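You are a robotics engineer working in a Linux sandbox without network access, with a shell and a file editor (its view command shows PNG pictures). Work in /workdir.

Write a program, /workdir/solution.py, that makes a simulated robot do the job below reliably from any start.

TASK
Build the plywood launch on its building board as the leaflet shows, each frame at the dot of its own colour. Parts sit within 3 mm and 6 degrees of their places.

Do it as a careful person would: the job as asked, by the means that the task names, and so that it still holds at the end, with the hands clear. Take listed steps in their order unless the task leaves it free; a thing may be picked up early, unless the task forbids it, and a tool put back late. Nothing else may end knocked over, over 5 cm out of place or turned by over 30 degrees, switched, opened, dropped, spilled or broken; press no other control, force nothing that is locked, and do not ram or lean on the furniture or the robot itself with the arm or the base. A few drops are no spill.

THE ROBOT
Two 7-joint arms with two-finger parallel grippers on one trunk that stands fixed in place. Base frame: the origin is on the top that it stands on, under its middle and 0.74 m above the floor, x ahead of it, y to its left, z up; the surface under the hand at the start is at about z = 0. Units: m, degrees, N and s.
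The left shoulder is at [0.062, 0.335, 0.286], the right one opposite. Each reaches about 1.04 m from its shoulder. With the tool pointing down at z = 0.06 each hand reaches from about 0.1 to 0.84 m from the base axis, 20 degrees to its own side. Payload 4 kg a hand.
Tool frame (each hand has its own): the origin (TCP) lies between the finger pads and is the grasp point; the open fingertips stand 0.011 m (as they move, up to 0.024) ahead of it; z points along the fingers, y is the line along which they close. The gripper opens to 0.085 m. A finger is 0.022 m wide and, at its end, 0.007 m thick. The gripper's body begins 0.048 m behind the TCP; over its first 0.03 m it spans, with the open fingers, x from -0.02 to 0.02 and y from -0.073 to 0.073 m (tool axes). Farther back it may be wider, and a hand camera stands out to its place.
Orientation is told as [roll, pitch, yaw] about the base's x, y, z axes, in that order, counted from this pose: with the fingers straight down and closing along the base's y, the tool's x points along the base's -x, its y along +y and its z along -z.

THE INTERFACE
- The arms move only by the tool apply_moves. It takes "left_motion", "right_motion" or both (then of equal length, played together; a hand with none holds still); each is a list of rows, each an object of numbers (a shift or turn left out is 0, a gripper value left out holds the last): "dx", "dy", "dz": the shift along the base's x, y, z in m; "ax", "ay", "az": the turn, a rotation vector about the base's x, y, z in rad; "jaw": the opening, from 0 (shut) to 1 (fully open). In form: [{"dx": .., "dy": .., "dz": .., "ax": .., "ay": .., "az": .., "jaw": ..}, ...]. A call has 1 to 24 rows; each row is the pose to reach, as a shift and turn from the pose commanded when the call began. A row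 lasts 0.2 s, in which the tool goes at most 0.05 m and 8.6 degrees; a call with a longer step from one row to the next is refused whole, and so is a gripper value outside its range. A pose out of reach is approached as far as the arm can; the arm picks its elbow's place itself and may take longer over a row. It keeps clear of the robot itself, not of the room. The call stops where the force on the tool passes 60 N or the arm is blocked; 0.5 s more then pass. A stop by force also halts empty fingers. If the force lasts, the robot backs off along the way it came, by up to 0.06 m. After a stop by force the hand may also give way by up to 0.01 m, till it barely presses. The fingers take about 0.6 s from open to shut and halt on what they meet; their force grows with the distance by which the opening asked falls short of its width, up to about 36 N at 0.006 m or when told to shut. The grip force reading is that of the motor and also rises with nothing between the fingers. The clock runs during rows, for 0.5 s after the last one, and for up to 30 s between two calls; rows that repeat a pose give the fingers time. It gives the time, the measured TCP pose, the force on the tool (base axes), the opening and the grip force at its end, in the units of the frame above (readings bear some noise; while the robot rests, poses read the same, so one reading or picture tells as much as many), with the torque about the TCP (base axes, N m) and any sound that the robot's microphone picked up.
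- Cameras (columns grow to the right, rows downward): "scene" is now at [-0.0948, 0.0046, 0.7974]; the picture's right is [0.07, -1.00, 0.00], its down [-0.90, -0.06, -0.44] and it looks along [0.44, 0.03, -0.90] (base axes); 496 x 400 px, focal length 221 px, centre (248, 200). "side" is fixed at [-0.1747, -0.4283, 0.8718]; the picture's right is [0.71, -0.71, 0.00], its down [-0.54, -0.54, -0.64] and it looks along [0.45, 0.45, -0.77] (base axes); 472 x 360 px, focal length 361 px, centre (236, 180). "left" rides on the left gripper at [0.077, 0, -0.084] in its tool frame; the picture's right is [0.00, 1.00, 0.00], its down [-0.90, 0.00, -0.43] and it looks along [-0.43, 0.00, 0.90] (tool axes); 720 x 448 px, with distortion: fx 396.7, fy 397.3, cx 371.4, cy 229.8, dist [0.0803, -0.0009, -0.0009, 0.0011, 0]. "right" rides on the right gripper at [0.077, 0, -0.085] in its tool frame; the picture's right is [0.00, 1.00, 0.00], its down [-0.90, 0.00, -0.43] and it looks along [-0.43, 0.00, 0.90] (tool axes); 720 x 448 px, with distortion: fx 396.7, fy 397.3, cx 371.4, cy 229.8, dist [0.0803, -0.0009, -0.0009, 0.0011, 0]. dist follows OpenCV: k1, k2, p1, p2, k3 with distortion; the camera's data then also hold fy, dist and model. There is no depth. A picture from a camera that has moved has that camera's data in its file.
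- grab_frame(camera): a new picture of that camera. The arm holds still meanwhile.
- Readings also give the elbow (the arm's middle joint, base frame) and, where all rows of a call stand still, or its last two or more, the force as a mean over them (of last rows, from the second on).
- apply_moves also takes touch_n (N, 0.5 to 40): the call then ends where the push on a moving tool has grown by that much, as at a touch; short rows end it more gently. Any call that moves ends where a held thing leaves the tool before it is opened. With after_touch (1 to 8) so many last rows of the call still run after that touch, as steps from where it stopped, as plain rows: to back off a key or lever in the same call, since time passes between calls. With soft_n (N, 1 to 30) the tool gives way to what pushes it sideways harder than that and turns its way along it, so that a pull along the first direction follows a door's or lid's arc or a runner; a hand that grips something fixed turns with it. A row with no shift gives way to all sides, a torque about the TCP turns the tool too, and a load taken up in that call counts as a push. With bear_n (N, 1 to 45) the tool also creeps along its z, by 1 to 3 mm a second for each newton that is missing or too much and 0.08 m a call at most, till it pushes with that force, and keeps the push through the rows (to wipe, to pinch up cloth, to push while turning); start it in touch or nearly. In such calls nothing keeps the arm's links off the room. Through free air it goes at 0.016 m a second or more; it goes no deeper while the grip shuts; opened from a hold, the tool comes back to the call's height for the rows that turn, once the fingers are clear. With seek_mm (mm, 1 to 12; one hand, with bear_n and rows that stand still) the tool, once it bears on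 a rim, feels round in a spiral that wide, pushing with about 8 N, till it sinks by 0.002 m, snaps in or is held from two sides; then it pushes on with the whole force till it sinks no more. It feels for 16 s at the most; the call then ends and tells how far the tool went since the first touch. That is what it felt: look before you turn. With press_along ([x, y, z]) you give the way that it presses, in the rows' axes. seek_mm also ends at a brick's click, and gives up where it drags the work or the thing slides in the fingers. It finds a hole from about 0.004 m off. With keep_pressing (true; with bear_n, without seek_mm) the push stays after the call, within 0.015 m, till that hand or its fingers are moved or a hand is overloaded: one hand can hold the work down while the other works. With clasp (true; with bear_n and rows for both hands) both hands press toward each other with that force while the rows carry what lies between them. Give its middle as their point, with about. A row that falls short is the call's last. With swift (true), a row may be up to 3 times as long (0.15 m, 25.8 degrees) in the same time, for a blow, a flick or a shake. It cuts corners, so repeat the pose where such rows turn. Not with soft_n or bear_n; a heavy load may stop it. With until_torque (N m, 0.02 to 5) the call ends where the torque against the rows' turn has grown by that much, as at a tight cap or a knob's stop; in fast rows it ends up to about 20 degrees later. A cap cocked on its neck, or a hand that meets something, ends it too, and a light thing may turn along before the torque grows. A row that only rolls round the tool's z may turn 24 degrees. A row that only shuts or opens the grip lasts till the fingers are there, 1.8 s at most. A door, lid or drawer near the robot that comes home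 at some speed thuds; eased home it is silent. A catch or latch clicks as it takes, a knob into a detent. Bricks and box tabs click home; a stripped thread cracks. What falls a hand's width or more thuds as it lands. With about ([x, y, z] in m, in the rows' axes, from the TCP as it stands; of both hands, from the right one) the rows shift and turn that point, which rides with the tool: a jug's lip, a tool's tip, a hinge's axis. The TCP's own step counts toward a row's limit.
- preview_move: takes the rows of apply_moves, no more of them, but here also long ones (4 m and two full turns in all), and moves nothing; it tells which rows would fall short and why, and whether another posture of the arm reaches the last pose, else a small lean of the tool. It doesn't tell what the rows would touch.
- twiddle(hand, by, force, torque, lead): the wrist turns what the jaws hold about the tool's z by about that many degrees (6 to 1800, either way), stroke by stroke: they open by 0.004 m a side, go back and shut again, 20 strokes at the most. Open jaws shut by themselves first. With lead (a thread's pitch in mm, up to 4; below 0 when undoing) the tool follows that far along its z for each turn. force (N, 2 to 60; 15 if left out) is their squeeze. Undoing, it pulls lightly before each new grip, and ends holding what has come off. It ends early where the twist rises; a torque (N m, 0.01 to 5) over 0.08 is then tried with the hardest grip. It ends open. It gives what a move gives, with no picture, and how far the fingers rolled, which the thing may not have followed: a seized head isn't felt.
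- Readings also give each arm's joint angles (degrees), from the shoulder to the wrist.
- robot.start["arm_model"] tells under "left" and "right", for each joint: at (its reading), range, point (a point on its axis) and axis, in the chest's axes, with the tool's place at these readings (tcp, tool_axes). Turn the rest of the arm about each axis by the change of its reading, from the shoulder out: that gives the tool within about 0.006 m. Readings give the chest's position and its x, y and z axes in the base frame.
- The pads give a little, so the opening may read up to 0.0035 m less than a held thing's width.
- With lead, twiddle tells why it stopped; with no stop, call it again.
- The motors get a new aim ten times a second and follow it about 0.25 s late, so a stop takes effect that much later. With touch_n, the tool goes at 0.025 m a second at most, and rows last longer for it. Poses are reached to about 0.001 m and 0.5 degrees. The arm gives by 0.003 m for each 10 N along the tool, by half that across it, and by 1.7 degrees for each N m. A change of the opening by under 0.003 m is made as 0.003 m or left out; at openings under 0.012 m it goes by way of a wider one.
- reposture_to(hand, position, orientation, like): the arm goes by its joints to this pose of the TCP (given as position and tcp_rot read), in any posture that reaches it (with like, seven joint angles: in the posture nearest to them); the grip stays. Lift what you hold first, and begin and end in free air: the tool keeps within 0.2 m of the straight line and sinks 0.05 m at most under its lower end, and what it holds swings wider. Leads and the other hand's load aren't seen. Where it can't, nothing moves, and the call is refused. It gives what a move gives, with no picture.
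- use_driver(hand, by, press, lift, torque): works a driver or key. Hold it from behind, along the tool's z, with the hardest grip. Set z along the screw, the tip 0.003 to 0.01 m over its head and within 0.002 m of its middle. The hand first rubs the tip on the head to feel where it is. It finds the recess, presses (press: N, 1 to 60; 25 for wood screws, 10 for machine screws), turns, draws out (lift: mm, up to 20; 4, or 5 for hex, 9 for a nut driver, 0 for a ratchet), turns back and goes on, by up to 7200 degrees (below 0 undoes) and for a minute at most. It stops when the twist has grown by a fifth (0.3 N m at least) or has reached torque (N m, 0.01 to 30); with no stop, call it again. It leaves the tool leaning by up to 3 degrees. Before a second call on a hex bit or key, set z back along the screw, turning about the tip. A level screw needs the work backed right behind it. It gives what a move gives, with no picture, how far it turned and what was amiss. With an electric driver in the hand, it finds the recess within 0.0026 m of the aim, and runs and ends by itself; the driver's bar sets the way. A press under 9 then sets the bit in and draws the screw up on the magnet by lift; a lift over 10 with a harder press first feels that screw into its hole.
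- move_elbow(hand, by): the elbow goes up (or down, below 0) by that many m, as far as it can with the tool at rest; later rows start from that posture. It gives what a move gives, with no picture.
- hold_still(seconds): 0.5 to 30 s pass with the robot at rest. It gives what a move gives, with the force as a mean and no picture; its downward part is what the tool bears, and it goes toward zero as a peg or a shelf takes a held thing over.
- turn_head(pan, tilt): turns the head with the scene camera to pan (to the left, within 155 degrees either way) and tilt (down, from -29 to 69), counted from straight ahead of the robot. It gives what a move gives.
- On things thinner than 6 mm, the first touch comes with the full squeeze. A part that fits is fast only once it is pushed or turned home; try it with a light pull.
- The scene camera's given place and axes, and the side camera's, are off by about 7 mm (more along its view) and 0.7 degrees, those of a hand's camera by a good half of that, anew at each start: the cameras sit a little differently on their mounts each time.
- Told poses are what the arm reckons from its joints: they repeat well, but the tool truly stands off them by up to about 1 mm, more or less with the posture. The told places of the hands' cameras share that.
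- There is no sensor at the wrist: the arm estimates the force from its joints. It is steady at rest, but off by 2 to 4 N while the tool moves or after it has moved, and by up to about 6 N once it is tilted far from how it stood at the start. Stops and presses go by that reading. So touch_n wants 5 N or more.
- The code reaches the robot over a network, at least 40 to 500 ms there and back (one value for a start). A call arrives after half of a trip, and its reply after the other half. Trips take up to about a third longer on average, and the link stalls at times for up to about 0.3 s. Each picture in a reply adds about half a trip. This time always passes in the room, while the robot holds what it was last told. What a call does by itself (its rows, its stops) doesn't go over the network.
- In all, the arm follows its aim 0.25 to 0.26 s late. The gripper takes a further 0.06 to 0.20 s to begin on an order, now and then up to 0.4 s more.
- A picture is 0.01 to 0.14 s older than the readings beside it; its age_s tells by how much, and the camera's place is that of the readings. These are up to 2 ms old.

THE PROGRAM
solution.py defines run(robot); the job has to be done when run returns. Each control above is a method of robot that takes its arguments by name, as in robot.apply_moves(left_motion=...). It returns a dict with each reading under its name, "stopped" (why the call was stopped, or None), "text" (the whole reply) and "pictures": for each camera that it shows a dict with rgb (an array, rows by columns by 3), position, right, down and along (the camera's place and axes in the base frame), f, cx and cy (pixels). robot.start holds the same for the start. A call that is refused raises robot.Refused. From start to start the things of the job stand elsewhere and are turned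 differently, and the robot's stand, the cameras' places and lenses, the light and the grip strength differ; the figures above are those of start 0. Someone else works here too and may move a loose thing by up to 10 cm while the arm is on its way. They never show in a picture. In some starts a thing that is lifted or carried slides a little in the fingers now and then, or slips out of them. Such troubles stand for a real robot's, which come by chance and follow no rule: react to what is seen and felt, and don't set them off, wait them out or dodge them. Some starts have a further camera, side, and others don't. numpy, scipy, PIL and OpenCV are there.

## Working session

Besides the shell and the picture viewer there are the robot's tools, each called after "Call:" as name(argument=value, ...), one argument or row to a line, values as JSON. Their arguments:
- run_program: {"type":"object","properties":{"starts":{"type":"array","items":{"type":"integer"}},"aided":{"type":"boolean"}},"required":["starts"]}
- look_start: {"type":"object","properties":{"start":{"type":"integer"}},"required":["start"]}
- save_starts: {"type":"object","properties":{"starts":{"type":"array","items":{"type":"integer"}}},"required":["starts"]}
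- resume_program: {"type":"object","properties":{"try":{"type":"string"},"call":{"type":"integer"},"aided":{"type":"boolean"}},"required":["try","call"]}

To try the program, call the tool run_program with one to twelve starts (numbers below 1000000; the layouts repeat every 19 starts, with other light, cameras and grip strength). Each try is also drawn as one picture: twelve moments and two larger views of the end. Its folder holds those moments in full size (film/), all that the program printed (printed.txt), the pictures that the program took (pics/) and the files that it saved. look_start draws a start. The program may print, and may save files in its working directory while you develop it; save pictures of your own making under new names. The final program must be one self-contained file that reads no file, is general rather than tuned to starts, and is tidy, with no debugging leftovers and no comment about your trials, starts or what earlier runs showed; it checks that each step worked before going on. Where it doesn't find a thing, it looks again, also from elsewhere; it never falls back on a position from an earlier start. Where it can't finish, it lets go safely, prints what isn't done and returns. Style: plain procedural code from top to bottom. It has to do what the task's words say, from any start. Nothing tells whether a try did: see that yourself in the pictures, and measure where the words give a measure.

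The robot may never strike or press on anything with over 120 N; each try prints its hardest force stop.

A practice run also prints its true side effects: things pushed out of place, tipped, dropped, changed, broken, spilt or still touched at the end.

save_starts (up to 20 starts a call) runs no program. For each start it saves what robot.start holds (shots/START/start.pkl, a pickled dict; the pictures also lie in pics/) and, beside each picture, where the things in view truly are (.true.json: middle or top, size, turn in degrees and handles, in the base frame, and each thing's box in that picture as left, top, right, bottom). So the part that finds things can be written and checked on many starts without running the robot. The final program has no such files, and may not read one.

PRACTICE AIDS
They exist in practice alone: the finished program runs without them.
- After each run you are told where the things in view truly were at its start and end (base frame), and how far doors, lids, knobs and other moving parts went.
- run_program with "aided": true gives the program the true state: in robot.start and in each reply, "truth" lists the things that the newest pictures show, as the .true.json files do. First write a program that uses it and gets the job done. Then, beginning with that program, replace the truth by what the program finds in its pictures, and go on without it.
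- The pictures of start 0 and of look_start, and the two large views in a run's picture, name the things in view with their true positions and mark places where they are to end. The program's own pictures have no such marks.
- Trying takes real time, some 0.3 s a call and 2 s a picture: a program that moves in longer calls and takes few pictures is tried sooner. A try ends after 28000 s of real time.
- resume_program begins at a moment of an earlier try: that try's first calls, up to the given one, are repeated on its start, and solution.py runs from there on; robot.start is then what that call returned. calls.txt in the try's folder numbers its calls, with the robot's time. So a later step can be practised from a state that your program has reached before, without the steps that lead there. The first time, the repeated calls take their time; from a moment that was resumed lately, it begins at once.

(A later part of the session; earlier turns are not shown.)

```bash
cd /workdir && cat p4_arm.py
```

```text
# ---------------------------------------------------------------- what the program knows as it goes

HANDS = ("left", "right")
cell = {}


class Trouble(Exception):
    """A step that didn't work out."""


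class Blocked(Trouble):
    """A move that the arm can't make."""


def other(hand):
    return HANDS[1 - HANDS.index(hand)]


def tool_pose(hand):
    reading = cell["reading"]
    rotation = Rotation.from_euler("xyz", reading[hand + "_tcp_rot"], degrees=True).as_matrix()
    return pose(reading[hand + "_position"], rotation) @ TOOL_DOWN


def joints(hand):
    return np.array(cell["reading"][hand + "_joint angles"], float)


def opening(hand):
    return float(np.clip(cell["reading"][hand + "_opening"], 0, FULL_OPENING))


# ---------------------------------------------------------------- the arms' kinematics

def arm_chain(hand, angles):
    """For rows of joint angles: a point on each joint's axis, the axes, and the tool's pose."""
    start = cell["start"]
    model = start["arm_model"][hand]
    turns = np.radians(angles - model["at"])
    R = np.tile(np.array(start["chest axes"], float).T, (len(angles), 1, 1))
    p = np.tile(np.array(start["chest position"], float), (len(angles), 1))
    points, axes = [], []
    for k, (point, axis) in enumerate(zip(np.array(model["point"]), unit(np.array(model["axis"])))):
        points.append(R @ point + p)
        axes.append(R @ axis)
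        R = R @ Rotation.from_rotvec(turns[:, k, None] * axis).as_matrix()
        p = points[-1] - R @ point
    tools = np.tile(np.eye(4), (len(angles), 1, 1))
    tools[:, :3, :3] = R @ np.array(model["tool_axes"]).T
    tools[:, :3, 3] = R @ np.array(model["tcp"]) + p
    return np.stack(points, 1), np.stack(axes, 1), tools


def shoulder(hand):
    start = cell["start"]
    return start["chest position"] + np.array(start["arm_model"][hand]["point"][0]) @ start["chest axes"]


def reach(hand, angles, goal, rounds=12):
    """From each row of joint angles, the least change that brings the tool to the goal; and whether it got there."""
    angles = np.array(angles, float)
    for _ in range(rounds):
        points, axes, tools = arm_chain(hand, angles)
        miss = np.c_[goal[:3, 3] - tools[:, :3, 3],
                     0.3 * Rotation.from_matrix(goal[:3, :3] @ tools[:, :3, :3].transpose(0, 2, 1)).as_rotvec()]
        there = np.linalg.norm(miss, axis=1) < 0.3 * MM
        if there.all():
            break
        J = np.concatenate([np.cross(axes, tools[:, None, :3, 3] - points), 0.3 * axes], 2)
        step = (J @ np.linalg.solve(J.transpose(0, 2, 1) @ J + 1e-4 * np.eye(6), miss[..., None]))[..., 0]
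        angles += np.degrees(step / np.maximum(1, abs(step).max(1, keepdims=True) / 0.6))
    return angles, there


def joint_room(hand, angles):
    """Degrees to spare at the tightest joint; the joints that turn about the links count less."""
    limits = np.array(cell["start"]["arm_model"][hand]["range"])
    return (np.minimum(angles - limits[:, 0], limits[:, 1] - angles) * [0.4, 1, 0.4, 2, 0.4, 1, 0.4]).min(1)


def arm_balls(points):
    """Middles and radii of balls that cover the arm from the shoulder to the wrist's last joint."""
    links = [(1, 3, (0, 0.25, 0.5, 0.75)), (3, 5, (0, 0.25, 0.5, 0.75)), (5, 6, (0, 0.35, 0.7, 1))]
    middles = [points[:, a] + t * (points[:, b] - points[:, a]) for a, b, steps in links for t in steps]
    return np.stack(middles, 1), np.array([65, 55, 50, 55, 70, 50, 45, 45, 60, 45, 42, 42]) * MM


# ---------------------------------------------------------------- the room

def to_segment(points, a, b):
    a, b = np.array(a, float), np.array(b, float)
    t = np.clip((points - a) @ (b - a) / ((b - a) @ (b - a)), 0, 1)
    return length(points - a - t[..., None] * (b - a))


def to_box(points, low, high):
    inside = np.minimum(points - low, high - points)
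    return length(np.minimum(inside, 0)) - np.maximum(least(inside), 0)


def to_furniture(points):
    """Distance to the two walls and to the leaflets that stand behind the building board."""
    x, y, _ = np.moveaxis(carry(inv(cell["board"]), points), -1, 0)
    room = np.minimum(x + 0.44, 0.505 - y)
    for leaflet in cell["leaflets"]:
        x, y, z = np.moveaxis(carry(inv(leaflet), points), -1, 0)
        beside, before = abs(x) - 0.213, np.maximum(0.498 * z - 0.867 * (y + 0.003), z - 0.268)
        room = np.minimum(room, np.where((beside > 0) & (before > 0), np.hypot(beside, before), np.maximum(beside, before)))
    return room


def to_column(points, hand):
    foot = shoulder(hand)
    return np.minimum(to_segment(points, (*foot[:2], 0), (*foot[:2], 0.2)) - 0.048,
                      length(points - (*foot[:2], 0.286)) - 0.068)


def to_robot(points, hand, rivals=None):
    """Distance to the head's post and to the other arm, as it stands or else in any of the rival postures."""
    post = np.minimum(to_segment(points, (-0.01, 0, 0.09), (-0.12, 0, 0.8)) - 0.03,
                      to_box(points, np.array([-0.07, -0.045, 0]), np.array([0.07, 0.045, 0.095])))
    room = np.minimum(post, to_column(points, other(hand)))
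    hand_balls = np.array([(0, 0, 0, 35), (0, 0, -45, 70), (0, 0, -120, 58), (65, 0, -110, 52), (55, 0, -155, 60)]) * MM
    places, _, tools = arm_chain(other(hand), np.array([joints(other(hand))] if rivals is None else rivals))
    middles, radii = arm_balls(places)
    for arm, tool in zip(middles, tools):
        gaps = cdist(points.reshape(-1, 3), np.r_[arm, carry(tool, hand_balls[:, :3])]) - np.r_[radii, hand_balls[:, 3]]
        room = np.minimum(room, least(gaps).reshape(room.shape))
    return room


def arm_room(hand, angles, load, rivals=None):
    """For rows of joint angles, the room (m) about the arm and about the points that ride with the tool."""
    points, _, tools = arm_chain(hand, angles)
    middles, radii = arm_balls(points)
    arm = np.minimum(np.minimum(to_furniture(middles), to_robot(middles, hand, rivals)), middles[..., 2] - 0.09)
    arm[:, 6:] = np.minimum(arm[:, 6:], to_column(middles[:, 6:], hand))
    riders = load @ tools[:, :3, :3].transpose(0, 2, 1) + tools[:, None, :3, 3]
    about = np.minimum(np.minimum(to_furniture(riders), to_robot(riders, hand, rivals)), to_column(riders, hand))
    return np.minimum((arm - radii)[:, 1:].min(1), about.min(1))


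def best_posture(hand, goals, load, rivals=None, margin=0.009):
    """Joint angles at the first of the goals from which the arm goes best along all of them, and their cost."""
    side = 1 if hand == "left" else -1
    to_wrist = carry(goals[0], (0, 0, -0.31)) - shoulder(hand)
    bearing = np.degrees(np.arctan2(to_wrist[1], to_wrist[0]))
    last = side * (heading(goals[0] @ TOOL_DOWN) - bearing)
    seeds = [(-side * bearing + k * swing, 15 + 0.4 * abs(swing), swing, 105, 0, 60, 180 - last)
             for swing in (-75, -50, -25, -10, 0, 10, 25, 50, 75) for k in (0.4, 0.9)]
    angles, good = reach(hand, seeds, goals[0], 16)
    first = angles = (angles[good] + 180) % 360 - 180
    cost = np.zeros(len(first))
    for goal in goals:
        if not len(first):
            break
        angles, there = reach(hand, angles, goal)
        spare, room = joint_room(hand, angles), arm_room(hand, angles, load, rivals)
        elbow = arm_chain(hand, angles)[0][:, 3, 2]
        cost = np.maximum(cost, 0.1 * np.maximum(15 - spare, 0) + 60 * np.maximum(0.04 - room, 0) + 3 * (0.71 - elbow)
                          + 0.003 * abs(angles[:, 2]))
        good = there & (spare > 4) & (room > margin)
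        first, angles, cost = first[good], angles[good], cost[good]
    return (first[np.argmin(cost)], cost.min()) if len(first) else (None, np.inf)


# ---------------------------------------------------------------- things on the bench

def obstacles(without=None):
    """All that stands on the bench, as (shape, pose)."""
    return cell["fixtures"] + [(SHAPES[thing["kind"]], thing["pose"]) for thing in cell["things"]
                               if thing["pose"] is not None and thing is not without]


def cloud(things):
    return np.concatenate([carry(T, model["skin"]) for model, T in things] + [np.zeros((0, 3))])


def skyline():
    """A function that gives the height of the highest thing within about 3 cm of points."""
    def index(points):
        return tuple(np.moveaxis(np.clip((points[..., :2] + 1) / 0.01, 0, 199).astype(int), -1, 0))

    points = cloud(obstacles())
    heights = np.full((200, 200), 0.05 if cell["fixtures"] else 0.11, np.float32)
    np.maximum.at(heights, index(points), points[:, 2])
    heights = cv2.dilate(heights, np.ones((7, 7)))
    return lambda places: heights[index(places)]


def hand_room(tool, width, points):
    """The distance from the hand at this pose and opening to the bench or the nearest of the points."""
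    local = carry(inv(tool), points)
    local = local[(abs(local[:, 0]) < 0.13) & (abs(local[:, 1]) < 0.1) & (local[:, 2] < 0.055)]
    room = min(0.03, carry(tool, hand_corners(width))[:, 2].min() + 0.002)
    for b in hand_boxes(width) * MM:
        margin = max(room, 0)
        near = (local[:, 2] < b[5] + margin) & (local[:, 0] > b[0] - margin) & (local[:, 0] < b[1] + margin)
        room = to_box(local[near], b[0::2], b[1::2]).min(initial=room)
    return room


def load_with(width, kind=None, in_hand=None):
    """Points of a hand and of the part that it holds, in the tool's frame."""
    if kind is None:
        return hand_corners(width)
    own = SHAPES[kind]["points"]
    return np.r_[hand_corners(width), carry(in_hand, own[::max(1, len(own) // 60)])]


def load_of(hand):
    thing = cell["held"].get(hand, {})
    return load_with(opening(hand), thing.get("kind"), thing.get("in hand"))


# ---------------------------------------------------------------- moving

def holds(hand):
    """Whether the fingers stand about as far apart as the part that they took is wide."""
    width = cell["held"][hand]["width"]
    return width - min(0.005, 0.7 * width) < opening(hand) < width + 0.004


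def send(command, **arguments):
    try:
        cell["reading"] = getattr(cell["robot"], command)(**arguments)
    except cell["robot"].Refused as refusal:
        raise Blocked(f"{command} was refused: {refusal}") from None
    for hand in list(cell["held"]):
        if not holds(hand):
            thing = cell["held"].pop(hand)
            thing["last"], thing["pose"] = (tool_pose(hand) @ thing["in hand"])[:3, 3], None
            note("LOST", cell["reading"]["stopped"], opening(hand), brief(tool_pose(hand)))  # DEV
            raise Trouble(f"the {thing['kind']} slipped out of the fingers")
    return cell["reading"]


def rows_to(hand, goal, step):
    now = tool_pose(hand)
    way = np.r_[goal[:3, 3] - now[:3, 3], Rotation.from_matrix(goal[:3, :3] @ now[:3, :3].T).as_rotvec()]
    count = int(np.ceil(max(min(np.linalg.norm(way[:3]) / step, 24), np.linalg.norm(way[3:]) / 0.12, 1)))
    return [dict(zip(("dx", "dy", "dz", "ax", "ay", "az"), (way * k / count).tolist())) for k in range(1, count + 1)]


def move(hand, goal, step=0.03, **options):
    """A short, straight move of the tool."""
    return send("apply_moves", **{hand + "_motion": rows_to(hand, goal, step)}, **options)


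def check_arrived(hand, goal):
    distance, angle = difference(tool_pose(hand), goal)
    if distance > 0.006 or angle > 3:
        note("SHORT", "%.1f mm %.1f deg" % (distance * 1e3, angle), cell["reading"]["text"][:300])  # DEV
        raise Blocked(f"the {hand} hand didn't get there ({cell['reading']['stopped'] or 'out of reach'})")


def move_freely(hand, goal, step=0.03):
    move(hand, goal, step)
    check_arrived(hand, goal)


def move_exactly(hand, goal):
    """A move that is made good till the readings agree with the goal."""
    for _ in range(3):
        move_freely(hand, goal, 0.01)
        distance, angle = difference(tool_pose(hand), goal)
        if distance < 0.0003 and angle < 0.2:
            break


def set_opening(hand, width):
    send("apply_moves", **{hand + "_motion": [{"jaw": float(np.clip(width / FULL_OPENING, 0, 1))}] * 2})


def headroom(hand, angles, load, heights):
    """For rows of joint angles, how far the points that ride with the tool are above the things on the bench."""
    tools = arm_chain(hand, angles)[2]
    riders = load @ tools[:, :3, :3].transpose(0, 2, 1) + tools[:, None, :3, 3]
    return (riders[..., 2] - heights(riders)).min(1)


def way_is_clear(hand, start, end, load, heights):
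    """Whether the arm can go straight by its joints between two postures."""
    angles = np.linspace(start, end, max(3, int(abs(end - start).max() / 4)))
    tcp = arm_chain(hand, angles)[2][:, :3, 3]
    if to_segment(tcp, tcp[0], tcp[-1] + 1e-6).max() > 0.15 or tcp[:, 2].min() < min(tcp[[0, -1], 2]) - 0.035:
        return False
    if headroom(hand, angles, load, heights).min() < 0.018:
        return False
    room = arm_room(hand, angles, load)
    return bool((room > np.minimum(0.025, np.minimum(room[0], room[-1]) - 0.002)).all())


def ladder(hand, T, start, load, heights):
    """(Pose, posture) pairs above a pose of the tool, clear of all things, that it can go straight to: right up, else aslant."""
    needed = min(arm_room(hand, start[None], load)[0] - 0.002, 0.009)
    lowest = min(headroom(hand, start[None], load, heights)[0] - 0.001, 0.02)
    for way in [UP] + [carry(turn("z", yaw), (0.8, 0, 1)) for yaw in range(0, 360, 45)]:
        rungs, angles = [], start
        for rise in np.arange(0, 0.3, 0.025):
            [angles], [there] = reach(hand, [angles], shift(*rise * way) @ T)
            above = headroom(hand, angles[None], load, heights)[0]
            if not there or joint_room(hand, angles[None])[0] < 1 or arm_room(hand, angles[None], load)[0] < needed or above < lowest:
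                break
            if above > 0.02:
                rungs.append((shift(*rise * way) @ T, angles))
        if rungs:
            return rungs[:1] + rungs[1:6:2]
    return []


def plan_way(hand, goal, angles, barred):
    """The (pose, posture) pairs of a short way: straight up, on by the joints, and to straight above the goal."""
    load, heights, random = load_of(hand), skyline(), np.random.default_rng(len(barred))
    starts, ends = ladder(hand, tool_pose(hand), joints(hand), load, heights), ladder(hand, goal, angles, load, heights)
    if not starts or not ends:
        raise Blocked(f"the {hand} hand has no room to rise")
    between = starts[0][1] + random.uniform(-0.3, 1.3, (600, 1)).clip(0, 1) * (ends[0][1] - starts[0][1])
    between += random.normal(0, 1, (600, 7)) * random.uniform(0.3, 1, (600, 1)) * [35, 25, 25, 25, 25, 25, 30]
    good = ((joint_room(hand, between) > 6) & (arm_room(hand, between, load) > 0.04) & (headroom(hand, between, load, heights) > 0.04)
            & (arm_chain(hand, between)[2][:, 2, 2] < 0.2))
    stops = starts + ends + [(arm_chain(hand, q[None])[2][0], q) for q in between[good][:80]]
    postures = np.array([q for _, q in stops])
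    last = range(len(starts), len(starts) + len(ends))
    costs = abs(postures[:, None] - postures).max(2) + 40
    costs[:, last] += [200 * T[2, 3] for T, _ in ends]
    queue = [(200 * T[2, 3] + costs[k, last].min(), 200 * T[2, 3], [k]) for k, (T, _) in enumerate(starts)]
    reached = set()
    while queue:
        _, cost, way = heapq.heappop(queue)
        if way[-1] in reached or (len(way) > 1 and (any(abs(postures[way[-2:]] - leg).max() < 12 for leg in barred)
                                                    or not way_is_clear(hand, *postures[way[-2:]], load, heights))):
            continue
        if way[-1] in last:
            return [stops[k] for k in way]
        reached.add(way[-1])
        for k in set(range(len(starts), len(stops))) - reached:
            step = cost + costs[way[-1], k]
            heapq.heappush(queue, (step + (0 if k in last else costs[k, last].min()), step, way + [k]))
    raise Blocked(f"the {hand} arm has no clear way")


def travel(hand, goal, angles=None):
    """Takes the tool up, over everything on the bench, and down to the goal."""
    if angles is None:
        angles = best_posture(hand, [goal], load_of(hand))[0]
    if angles is None:
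        raise Blocked(f"the {hand} arm has no posture for the place")
    barred = []
    while len(barred) < 5:
        way = plan_way(hand, goal, angles, barred)
        if way[0][0][2, 3] > tool_pose(hand)[2, 3] + 0.003:
            move_freely(hand, way[0][0])
        for (_, before), (T, posture) in zip(way, way[1:]):
            rotation = Rotation.from_matrix(T[:3, :3] @ TOOL_DOWN[:3, :3]).as_euler("xyz", degrees=True)
            try:
                send("reposture_to", hand=hand, position=T[:3, 3].tolist(), orientation=rotation.tolist(), like=posture.tolist())
            except Blocked:
                note("refused", hand, np.round(before), np.round(posture))  # DEV
                barred.append(np.array([before, posture]))
                break
            check_arrived(hand, T)
        else:
            if way[-1][0][2, 3] > goal[2, 3] + 0.003:
                move_freely(hand, goal)
            return
    raise Blocked(f"the {hand} arm has no way that the robot takes")


def upright(position, yaw, lean=0):
    """The tool pointing down; a lean above 0 tips the fingers toward the camera's side."""
    return pose(position) @ turn("z", yaw) @ turn("y", lean) @ TOOL_DOWN


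def park(hand):
    """Takes the hand up and aside, out of the other arm's way."""
    if hand == "left":
        goal = upright((0.33, cell["board"][1, 3] + 0.28, 0.3), 180)
    else:
        goal = upright((0.27, -0.6, 0.3), 130)
    if difference(tool_pose(hand), goal)[0] > 0.02:
        travel(hand, goal)
    cell["parked"][hand] = joints(hand)


def alone(hand):
    """The other arm's posture as it will be when the hand works by itself."""
    return [cell["parked"][other(hand)]]
```

```bash
cd /workdir && cat p5_see.py p6_find.py p7_survey.py
```

```text
# ---------------------------------------------------------------- pictures

def as_view(camera, picture):
    u, _, v = np.linalg.svd(np.array([picture["right"], picture["down"], picture["along"]], float).T)
    view = {"camera": camera, "rgb": np.ascontiguousarray(picture["rgb"], np.uint8), "told": pose(picture["position"], u @ v),
            "K": np.array([[picture["f"], 0, picture["cx"]], [0, picture.get("fy", picture["f"]), picture["cy"]], [0, 0, 1.0]]),
            "dist": np.array(picture.get("dist", np.zeros(5)), float), "screens": []}
    view["pose"] = view["told"] @ cell["mount"].get(camera, np.eye(4))
    return view


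def blocked_pixels(view):
    """Where a hand's picture shows the robot, a wall or a leaflet instead of the bench."""
    hand, eye = view["camera"], view["pose"][:3, 3]
    h, w = view["rgb"].shape[:2]
    d = unit(rays(view, np.stack(np.meshgrid(np.arange(4, w, 8), np.arange(4, h, 8)), -1)))
    end = np.minimum(eye[2] / np.maximum(-d[:, 2], 1e-3), 1.0)
    far, hit = np.full(len(d), 0.05), end > 0.99
    for _ in range(30):
        points = eye + far[:, None] * d
        room = np.minimum(np.minimum(to_furniture(points), to_robot(points, hand)), to_column(points, hand))
        hit |= room < 0.001
        far = np.minimum(far + np.maximum(room, 0.006), end)
    mask = cv2.resize(hit.reshape(-1, len(range(4, w, 8))).astype(np.uint8), (w, h), interpolation=cv2.INTER_NEAREST)
    return grown(mask | silhouette(view, view["screens"]), 3)


def take_picture(camera):
    view = as_view(camera, cell["robot"].grab_frame(camera=camera)["pictures"][camera])
    view["n"] = DEV.get("pics", 0)  # DEV
    if camera in HANDS:
        view["tool"] = view["told"] @ inv(CAMERA_MOUNT)
        view["opening"] = opening(camera)
        view["screens"] = [(hand_shape(opening(camera)), view["tool"])]
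        view["blocked"] = blocked_pixels(view)
    return view


def looking_at(point, distance, yaw, lean):
    """The tool's pose that puts the point in the middle of its camera's picture."""
    T = upright((0, 0, 0), yaw, lean)
    return pose(point - carry(T @ CAMERA_MOUNT, (0, 0, distance))) @ T


def spot_board(view):
    """The board's rough pose, as a bright oblong amid the green mat in the head's picture; None if there is none."""
    rgb = view["rgb"].astype(np.float32)
    light = np.minimum(rgb.min(2) / np.percentile(rgb.min(2), 99.5), 1)
    green = (rgb[..., 1] > 1.25 * rgb[..., 0]).astype(np.float32)
    grid = np.stack(np.meshgrid(np.arange(-0.6, 0.6, 0.003), np.arange(-0.35, 0.35, 0.003), [0.0]), -1)[:, :, 0]
    best = (0.9, None)
    for yaw in range(-130, -49, 2):
        places = carry(shift(0.33, 0, 0.012) @ turn("z", yaw), grid)
        pixels = project(view, places)
        bright, mat = sample(light, pixels), sample(green, pixels)
        merit = cv2.blur(bright - mat, (115, 41)) + (cv2.blur(mat, (127, 53)) * 127 * 53 - cv2.blur(mat, (117, 43)) * 117 * 43) / 1700
        at = np.unravel_index(np.argmax(merit), merit.shape)
        if merit[at] > best[0]:
            best = (merit[at], pose(places[at] * [1, 1, 0]) @ turn("z", yaw) @ shift(-0.135))
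    return best[1]


def calibrate(hand, views):
    """Finds how the hand's camera sits on its mount, and the board's pose, from pictures of the board."""
    board, model = cell["board"], SHAPES["board"]
    flat, share, _ = fit([(views[0], model, lambda x: board @ shift(0.135) @ nudge(np.r_[x[:3], 0, 0, x[3]]) @ shift(-0.135))],
                         [0.03, 0.03, 0.007, 0.04], [0.036, 0.036, 0.008, 0.05])
    board = board @ shift(0.135) @ nudge(np.r_[flat[:3], 0, 0, flat[3]]) @ shift(-0.135)
    seen = []
    for view in views:
        x, share, count = fit([(view, model, lambda x: board @ shift(0.135) @ nudge(x) @ shift(-0.135))],
                              [0.015] * 3 + [0.02] * 3, [0.018, 0.018, 0.006, 0, 0, 0.012])
        if share > 0.5 and count > 150:
            seen.append((view["told"], inv(view["pose"]) @ board @ shift(0.135) @ nudge(x) @ shift(-0.135), view))
    if len(seen) < 2:
        raise Trouble(f"the {hand} camera didn't see the board well")
    board = pose(board[:3, 3] * [1, 1, 0], board[:3, :3])
    spreads = np.array([0.005] * 3 + [0.006] * 3 + [0.03, 0.03, 0.0003, 0.0005, 0.0005, 0.04])
    corners = np.array([(x, y, 0.012) for x in (-0.04, 0.31) for y in (-0.065, 0.065)])

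    def misses(x):
        return np.concatenate([(carry(told @ nudge(x[:6]) @ T, corners) - carry(board @ nudge(x[6:]), corners)).ravel() / 0.0007
                               for told, T, _ in seen] + [x / spreads])

    result = least_squares(misses, np.zeros(12), x_scale=spreads)
    cell["mount"][hand] = nudge(result.x[:6])
    return board @ nudge(result.x[6:])


# ---------------------------------------------------------------- finding things

# Lowest and highest redness, blueness and lightness: logarithms, with grey at 0 and the mat's lightness at 0.
COLOURS = {
    "wood": ((0.08, -0.65, -9), (0.5, -0.1, 9)), "brown": ((0.08, -0.65, -9), (0.6, -0.1, 0.2)),
    "red": ((0.45, -0.3, -9), (9, 0.25, 9)), "orange": ((0.15, -9, 0.1), (0.8, -0.3, 9)),
    "yellow": ((-0.1, -9, 0), (0.25, -0.5, 9)), "green": ((-9, -9, 0.1), (-0.25, -0.26, 9)),
    "blue": ((-9, 0.22, -9), (0, 9, 9)), "purple": ((0.1, 0.22, -9), (9, 9, 9)),
    "light": ((-0.15, -0.12, -0.1), (0.12, 0.15, 9)), "black": ((-0.22, -0.14, -9), (0.15, 0.15, 0.05)),
    "not green": ((-0.25, -9, -9), (9, 9, 9)),
}

# For a thing that stands upright: its top's colour and height (mm), and the turn after which its outline is the same.
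LOOKS = {
    "keel rack": ("not green", 4, 180), "frame rack": ("not green", 4, 180),
    "keel": ("wood", 30, 360), "stringer": ("brown", 12, 180),
    **{colour + " frame": (colour, 62, 180) for colour in STATIONS},
    "aft deck": ("wood", 4, 360), "fore deck": ("wood", 4, 360), "roof": ("red", 10, 180), "wheelhouse": ("light", 44, 180),
    "saddle": ("light", 22, 180), "funnel": ("black", 42, 0), "bollard": ("black", 15, 0), "mast": ("light", 76, 0),
}


def tints(view):
    if "tints" not in view:
        rgb = cv2.GaussianBlur(view["rgb"].astype(np.float32), (0, 0), 0.7) + 2
        mat = (rgb[..., 1] > 1.25 * rgb[..., 0]) & (rgb[..., 1] > 1.05 * rgb[..., 2]) & (view["blocked"] == 0)
        if mat.mean() > 0.03:
            cell["mat"][view["camera"]] = np.median(rgb[mat], 0)
        r, g, b = np.moveaxis(np.log(rgb / cell["mat"][view["camera"]]), -1, 0)
        view["tints"] = np.dstack([r - g - 0.46, b - g - 0.19, g])
    return view["tints"]


def plan_view(views, colour, known, middle, reach, step, z):
    """A map from above of how much the level z shows the colour (1) or doesn't (-1), in all the views."""
    size = tuple(8 * int(2 * r / step / 8 + 1) for r in reach)
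    x, y = np.meshgrid(*[m - r + (np.arange(n // 8) * 8 + 3.5) * step for m, r, n in zip(middle, reach, size)])
    places = np.stack([x, y, np.full(x.shape, z)], -1)
    total, weight, worst = np.zeros(size[::-1]), np.zeros(size[::-1]), np.ones(size[::-1])
    for view, taken in zip(views, known):
        pixels = cv2.resize(project(view, places).astype(np.float32), size)
        both = np.dstack([np.where(cv2.inRange(tints(view), *COLOURS[colour]), 1, -1) * (taken == 0), taken == 0]).astype(np.float32)
        shows, seen = np.moveaxis(cv2.remap(both, pixels, None, cv2.INTER_LINEAR), -1, 0)
        total, weight, worst = total + shows, weight + seen, np.minimum(worst, shows + 1 - seen)
    return (np.minimum(weight, 1) * (0.7 * total / np.maximum(weight, 1e-6) + 0.3 * worst)).astype(np.float32)


def likely_places(kind, rest, views, known, middle, reach):
    """The best few (merit, pose) at which the outline of the thing, resting so, fits the colours in the views."""
    colour, top, period = LOOKS[kind]
    step = 0.003 if kind.endswith(("rack", "deck")) else 0.0015
    chart = plan_view(views, colour, known, middle, reach, step, carry(rest, (0, 0, top * MM))[2])
    radius = np.linalg.norm(carry(rest, SHAPES[kind]["points"])[:, :2], axis=1).max()
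    half = int(radius / step) + 6
    merit, yaws = np.full(chart.shape, -9.0), np.zeros(chart.shape)
    for yaw in np.linspace(0, period, 1 + int(np.radians(period) * radius / step / 2), endpoint=False):
        T = turn("z", yaw) @ rest
        fine = paint(np.zeros((6 * half + 3,) * 2, np.uint8), SHAPES[kind]["solids"][:1], lambda p: 3 * (carry(T, p)[:, :2] / step + half) + 1)
        inside, around = [cv2.resize(m.astype(np.float32), (2 * half + 1,) * 2, interpolation=cv2.INTER_AREA)
                          for m in (fine, grown(fine, 11) - grown(fine, 3))]
        match = cv2.filter2D(chart, -1, 0.6 * inside / inside.sum() - 0.4 * around / around.sum(), borderType=cv2.BORDER_CONSTANT)
        yaws[match > merit] = yaw
        merit = np.maximum(merit, match)
    places = []
    while len(places) < 4 and merit.max() > 0.3:
        r, c = np.unravel_index(np.argmax(merit), merit.shape)
        T = shift(*(middle[:2] - reach + step * np.array([c, r]))) @ turn("z", yaws[r, c]) @ rest
        places.append((merit[r, c], T))
        taken = paint(np.zeros(merit.shape, np.uint8), SHAPES[kind]["solids"][:1], lambda p: (carry(T, p)[:, :2] - middle[:2] + reach) / step)
        taken[r, c] = 1
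        merit[grown(taken, 4) > 0] = -9
    return places


def settle(kind, T, views, screens, ranges):
    """A resting thing's pose, fitted to its edges, and the share of them that the views show."""
    model = SHAPES[kind]
    views = [view for view in views if len(edges_in_view(view, model, T, screens)[0]) > 20]
    if not views:
        return T, 0.0
    spreads = np.maximum(ranges, [0, 0, 0.0004, 0.003, 0.003, 1e-6])
    level = pose(T[:3, 3]) @ turn("z", heading(T))

    def place(x):
        return level @ nudge(x) @ inv(level) @ T

    x, share, _ = fit([(view, model, place) for view in views], spreads, ranges, screens)
    return place(x), share


def leeway(kind):
    """How far a thing may lie from a first guess, along and about its axes."""
    if kind == "stringer":
        return np.array([0.012, 0.003, 0.007, 0, 0.06, 0.02])
    if kind == "keel":
        return np.array([0.025, 0.004, 0, 0, 0, 0.015])
    return np.array([0.005, 0.005, 0, 0, 0, 0.04 if LOOKS[kind][2] else 0])


def bow_first(T, views, screens):
    """How clearly the views show the wheelhouse's dark windows and doors as at this pose (below 0: as turned round)."""
    dark = np.array([(25.1, y, 31) for y in (-13.5, 0, 13.5)] + [(-15, y, z) for y in (-22.1, 22.1) for z in (9, 16)]) * MM
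    contrast = 0
    for view in views:
        for way, sign in ((T, -1), (T @ turn("z", 180), 1)):
            points, wall = carry(way, dark), carry(way, dark * [1, 1, 0] + [0, 0, 0.041])
            pixels = project(view, np.stack([points, wall]))
            seen = in_picture(view, pixels, 2).all(0) & (np.linalg.norm(pixels[0] - pixels[1], axis=1) > 500 * np.linalg.norm(points - wall, axis=1))
            for places in (points, wall):
                seen &= ~hidden(view["pose"][:3, 3], places, [(SHAPES["wheelhouse"], T)] + view["screens"] + screens)
            lightness = sample(tints(view), pixels)[..., 2]
            contrast += sign * np.minimum(lightness[0] - lightness[1], 0)[seen].sum()
    return contrast


def find(kind, views, rests, others, middle, reach):
    """Looks for a thing in the pictures, within reach (x, y) of the middle; gives its pose and how sure that is."""
    masked = others + (cell["fixtures"] if LOOKS[kind][0] in ("light", "black", "not green") else [])
    known = [view["blocked"] | grown(silhouette(view, masked), 1) for view in views]
    places = [place for rest in rests for place in likely_places(kind, rest, views, known, middle, np.array(reach))]
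    places = sorted(places, key=lambda place: -place[0])[:4]
    if kind == "keel":
        places = places[:2] + [(merit, T @ turn("z", 180)) for merit, T in places[:2]]
    best, sure = None, 0.0
    for merit, T in places:
        if merit > sure:
            T, share = settle(kind, T, views, others + cell["fixtures"], leeway(kind))
            if merit * share > sure:
                best, sure = T, merit * share
    return best, sure


# ---------------------------------------------------------------- looking over the bench

# Points of the bench in the boat's frame (mm), with the camera's distance, the hand's yaw and its lean.
# The first three of each hand show the board.
TOUR = {
    "left": [(110, 0, 0.28, 110, 5), (90, 150, 0.40, 180, 20), (110, -20, 0.36, -100, 10),
             (-220, -40, 0.42, 180, 10), (-230, 230, 0.42, 180, 25)],
    "right": [(150, 0, 0.28, -110, 5), (160, -50, 0.40, 190, 10), (190, 90, 0.38, 100, 15),
              (440, -20, 0.42, 180, 10), (430, 270, 0.42, 180, 25)],
}
BENCH = ((0.08, 0.08, 0), (0.42, 0.52))


def find_board():
    """The rough poses of the board and the leaflets, from the head's camera."""
    view = as_view("scene", cell["start"]["pictures"]["scene"])
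    board = spot_board(view)
    for pan, tilt in ((0, 64), (25, 60), (-25, 60), (0, 50), (50, 60), (-50, 60)):
        if board is None:
            send("turn_head", pan=pan, tilt=tilt)
            view = take_picture("scene")
            board = spot_board(view)
    if board is None:
        raise Trouble("the building board wasn't found")
    cell["board"] = board
    cell["leaflets"] = [fit_leaflet(board @ shift(0.05, 0.265), [view], [0.1, 0.06, 0.15]), board @ shift(0.826, 0.277)]


def fit_leaflet(T, views, ranges):
    def place(x):
        return T @ nudge(np.r_[x[:2], 0, 0, 0, x[2]])

    return place(fit([(view, SHAPES["leaflet"], place) for view in views], [0.06, 0.05, 0.1], ranges)[0])


def tour(hand, turned=0):
    """The hand's pictures of its half of the bench, each with the readings that go with it."""
    park(other(hand))
    set_opening(hand, FULL_OPENING)
    views = []
    for x, y, distance, yaw, lean in TOUR[hand]:
        for change in (turned, turned + 20, turned - 20):
            goal = looking_at(carry(cell["board"], (x * MM, y * MM, 0)), distance, yaw + change, lean)
            angles = best_posture(hand, [goal], load_of(hand))[0]
            if angles is not None:
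                travel(hand, goal, angles)
                views.append(take_picture(hand))
                break
    return views


def rests_of(kind):
    return [shift(z=0.004 if kind in ("keel", "stringer", "mast") or kind.endswith("frame") else 0)]


def known_things(without=None):
    return [(SHAPES[thing["kind"]], thing["pose"]) for thing in cell["things"] if thing["pose"] is not None and thing is not without]


def survey():
    """Measures the cameras' mounts, the board, the racks and where the parts lie."""
    find_board()
    rough = cell["board"]
    views = {hand: tour(hand) for hand in HANDS}
    park("right")
    boards = [calibrate(hand, [views[hand][k] for k in (2, 0, 1)]) for hand in HANDS]
    board = cell["board"] = boards[0] @ nudge(six_of(inv(boards[0]) @ boards[1]) / 2)
    views = views["left"] + views["right"]
    for view in views:
        view["pose"] = view["told"] @ cell["mount"][view["camera"]]
    cell["leaflets"] = [fit_leaflet(board @ inv(rough) @ T, views, [0.03, 0.025, 0.06]) for T in cell["leaflets"]]
    cell["fixtures"] = [(SHAPES["board"], board), (SHAPES["next kit"], board)]
    racks = {}
    for kind, middle in (("keel rack", (0.135, 0.16, 0)), ("frame rack", (-0.15, 0.06, 0))):
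        T, sure = find(kind, views, [np.eye(4)], [], carry(board, middle), (0.22, 0.25))
        if sure > 0.2:
            cell["fixtures"].append((SHAPES[kind], T))
            racks[kind.split()[0]] = T[:3, 3]
    for thing in sorted(cell["things"], key=lambda thing: list(LOOKS).index(thing["kind"])):
        rack = racks.get(thing["kind"].split()[-1])
        if rack is None or not spot(thing, views, rack, (0.18, 0.18)):
            spot(thing, views, carry(board, BENCH[0]), BENCH[1])
        if thing["kind"] == "mast" and thing["pose"] is not None:
            cell["fixtures"].append((SHAPES["mast stand"], pose(thing["pose"][:3, 3] * [1, 1, 0])))


def spot(thing, views, middle, reach):
    """Looks for a part in pictures and notes its pose; tells whether it is there."""
    T, sure = find(thing["kind"], views, rests_of(thing["kind"]), known_things(thing), middle, reach)
    note("spot", thing["kind"], round(sure, 2), None if T is None else brief(inv(cell["board"]) @ T))  # DEV
    if sure < 0.17:
        return False
    thing["pose"] = T
    if thing["kind"] == "wheelhouse":
        thing["bow"] = 0
        note_bow(thing, views)
    return True


def note_bow(thing, views):
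    """Adds what the views show of the way that the wheelhouse faces."""
    thing["bow"] += bow_first(thing["pose"], views, obstacles(thing))
    if thing["bow"] < 0:
        thing["pose"], thing["bow"] = thing["pose"] @ turn("z", 180), -thing["bow"]


def views_of(point, distance, leans, count):
    """Pictures of a point from several sides, by the hand that is best placed for it."""
    options = []
    for hand in HANDS:
        for yaw in range(0, 360, 30):
            for rank, lean in enumerate(leans):
                goal = looking_at(point, distance, yaw, lean)
                angles, cost = best_posture(hand, [goal], load_with(FULL_OPENING), alone(hand))
                if angles is not None and hand_room(goal, FULL_OPENING, cloud(obstacles())) > 0.025:
                    options.append((cost + rank, hand, yaw, goal))
                    break
    views, yaws = [], []
    for _, hand, yaw, goal in sorted(options, key=lambda option: option[0]):
        if len(views) < count and all(abs((yaw - seen + 180) % 360 - 180) > 80 for seen in yaws):
            park(other(hand))
            travel(hand, goal)
            set_opening(hand, FULL_OPENING)
            views.append(take_picture(hand))
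            yaws.append(yaw)
    return views


def look_for(thing):
    """Finds a part anew: first about where it was last seen, then all over the bench, from two sets of places."""
    last, thing["pose"] = thing.get("last"), None
    if thing.get("lost"):  # DEV
        raise Enough("lost")  # DEV
    thing["lost"] = True  # DEV
    if last is not None:
        radius = np.linalg.norm(SHAPES[thing["kind"]]["points"], axis=1).max()
        if spot(thing, views_of(last * [1, 1, 0], 0.33 + radius / 2, (10, 25, -5), 3), last, (0.13 + radius,) * 2):
            return
    for turned in (0, 35):
        if spot(thing, tour("left", turned) + tour("right", -turned), carry(cell["board"], BENCH[0]), BENCH[1]):
            return
    raise Trouble(f"the {thing['kind']} wasn't found")
```

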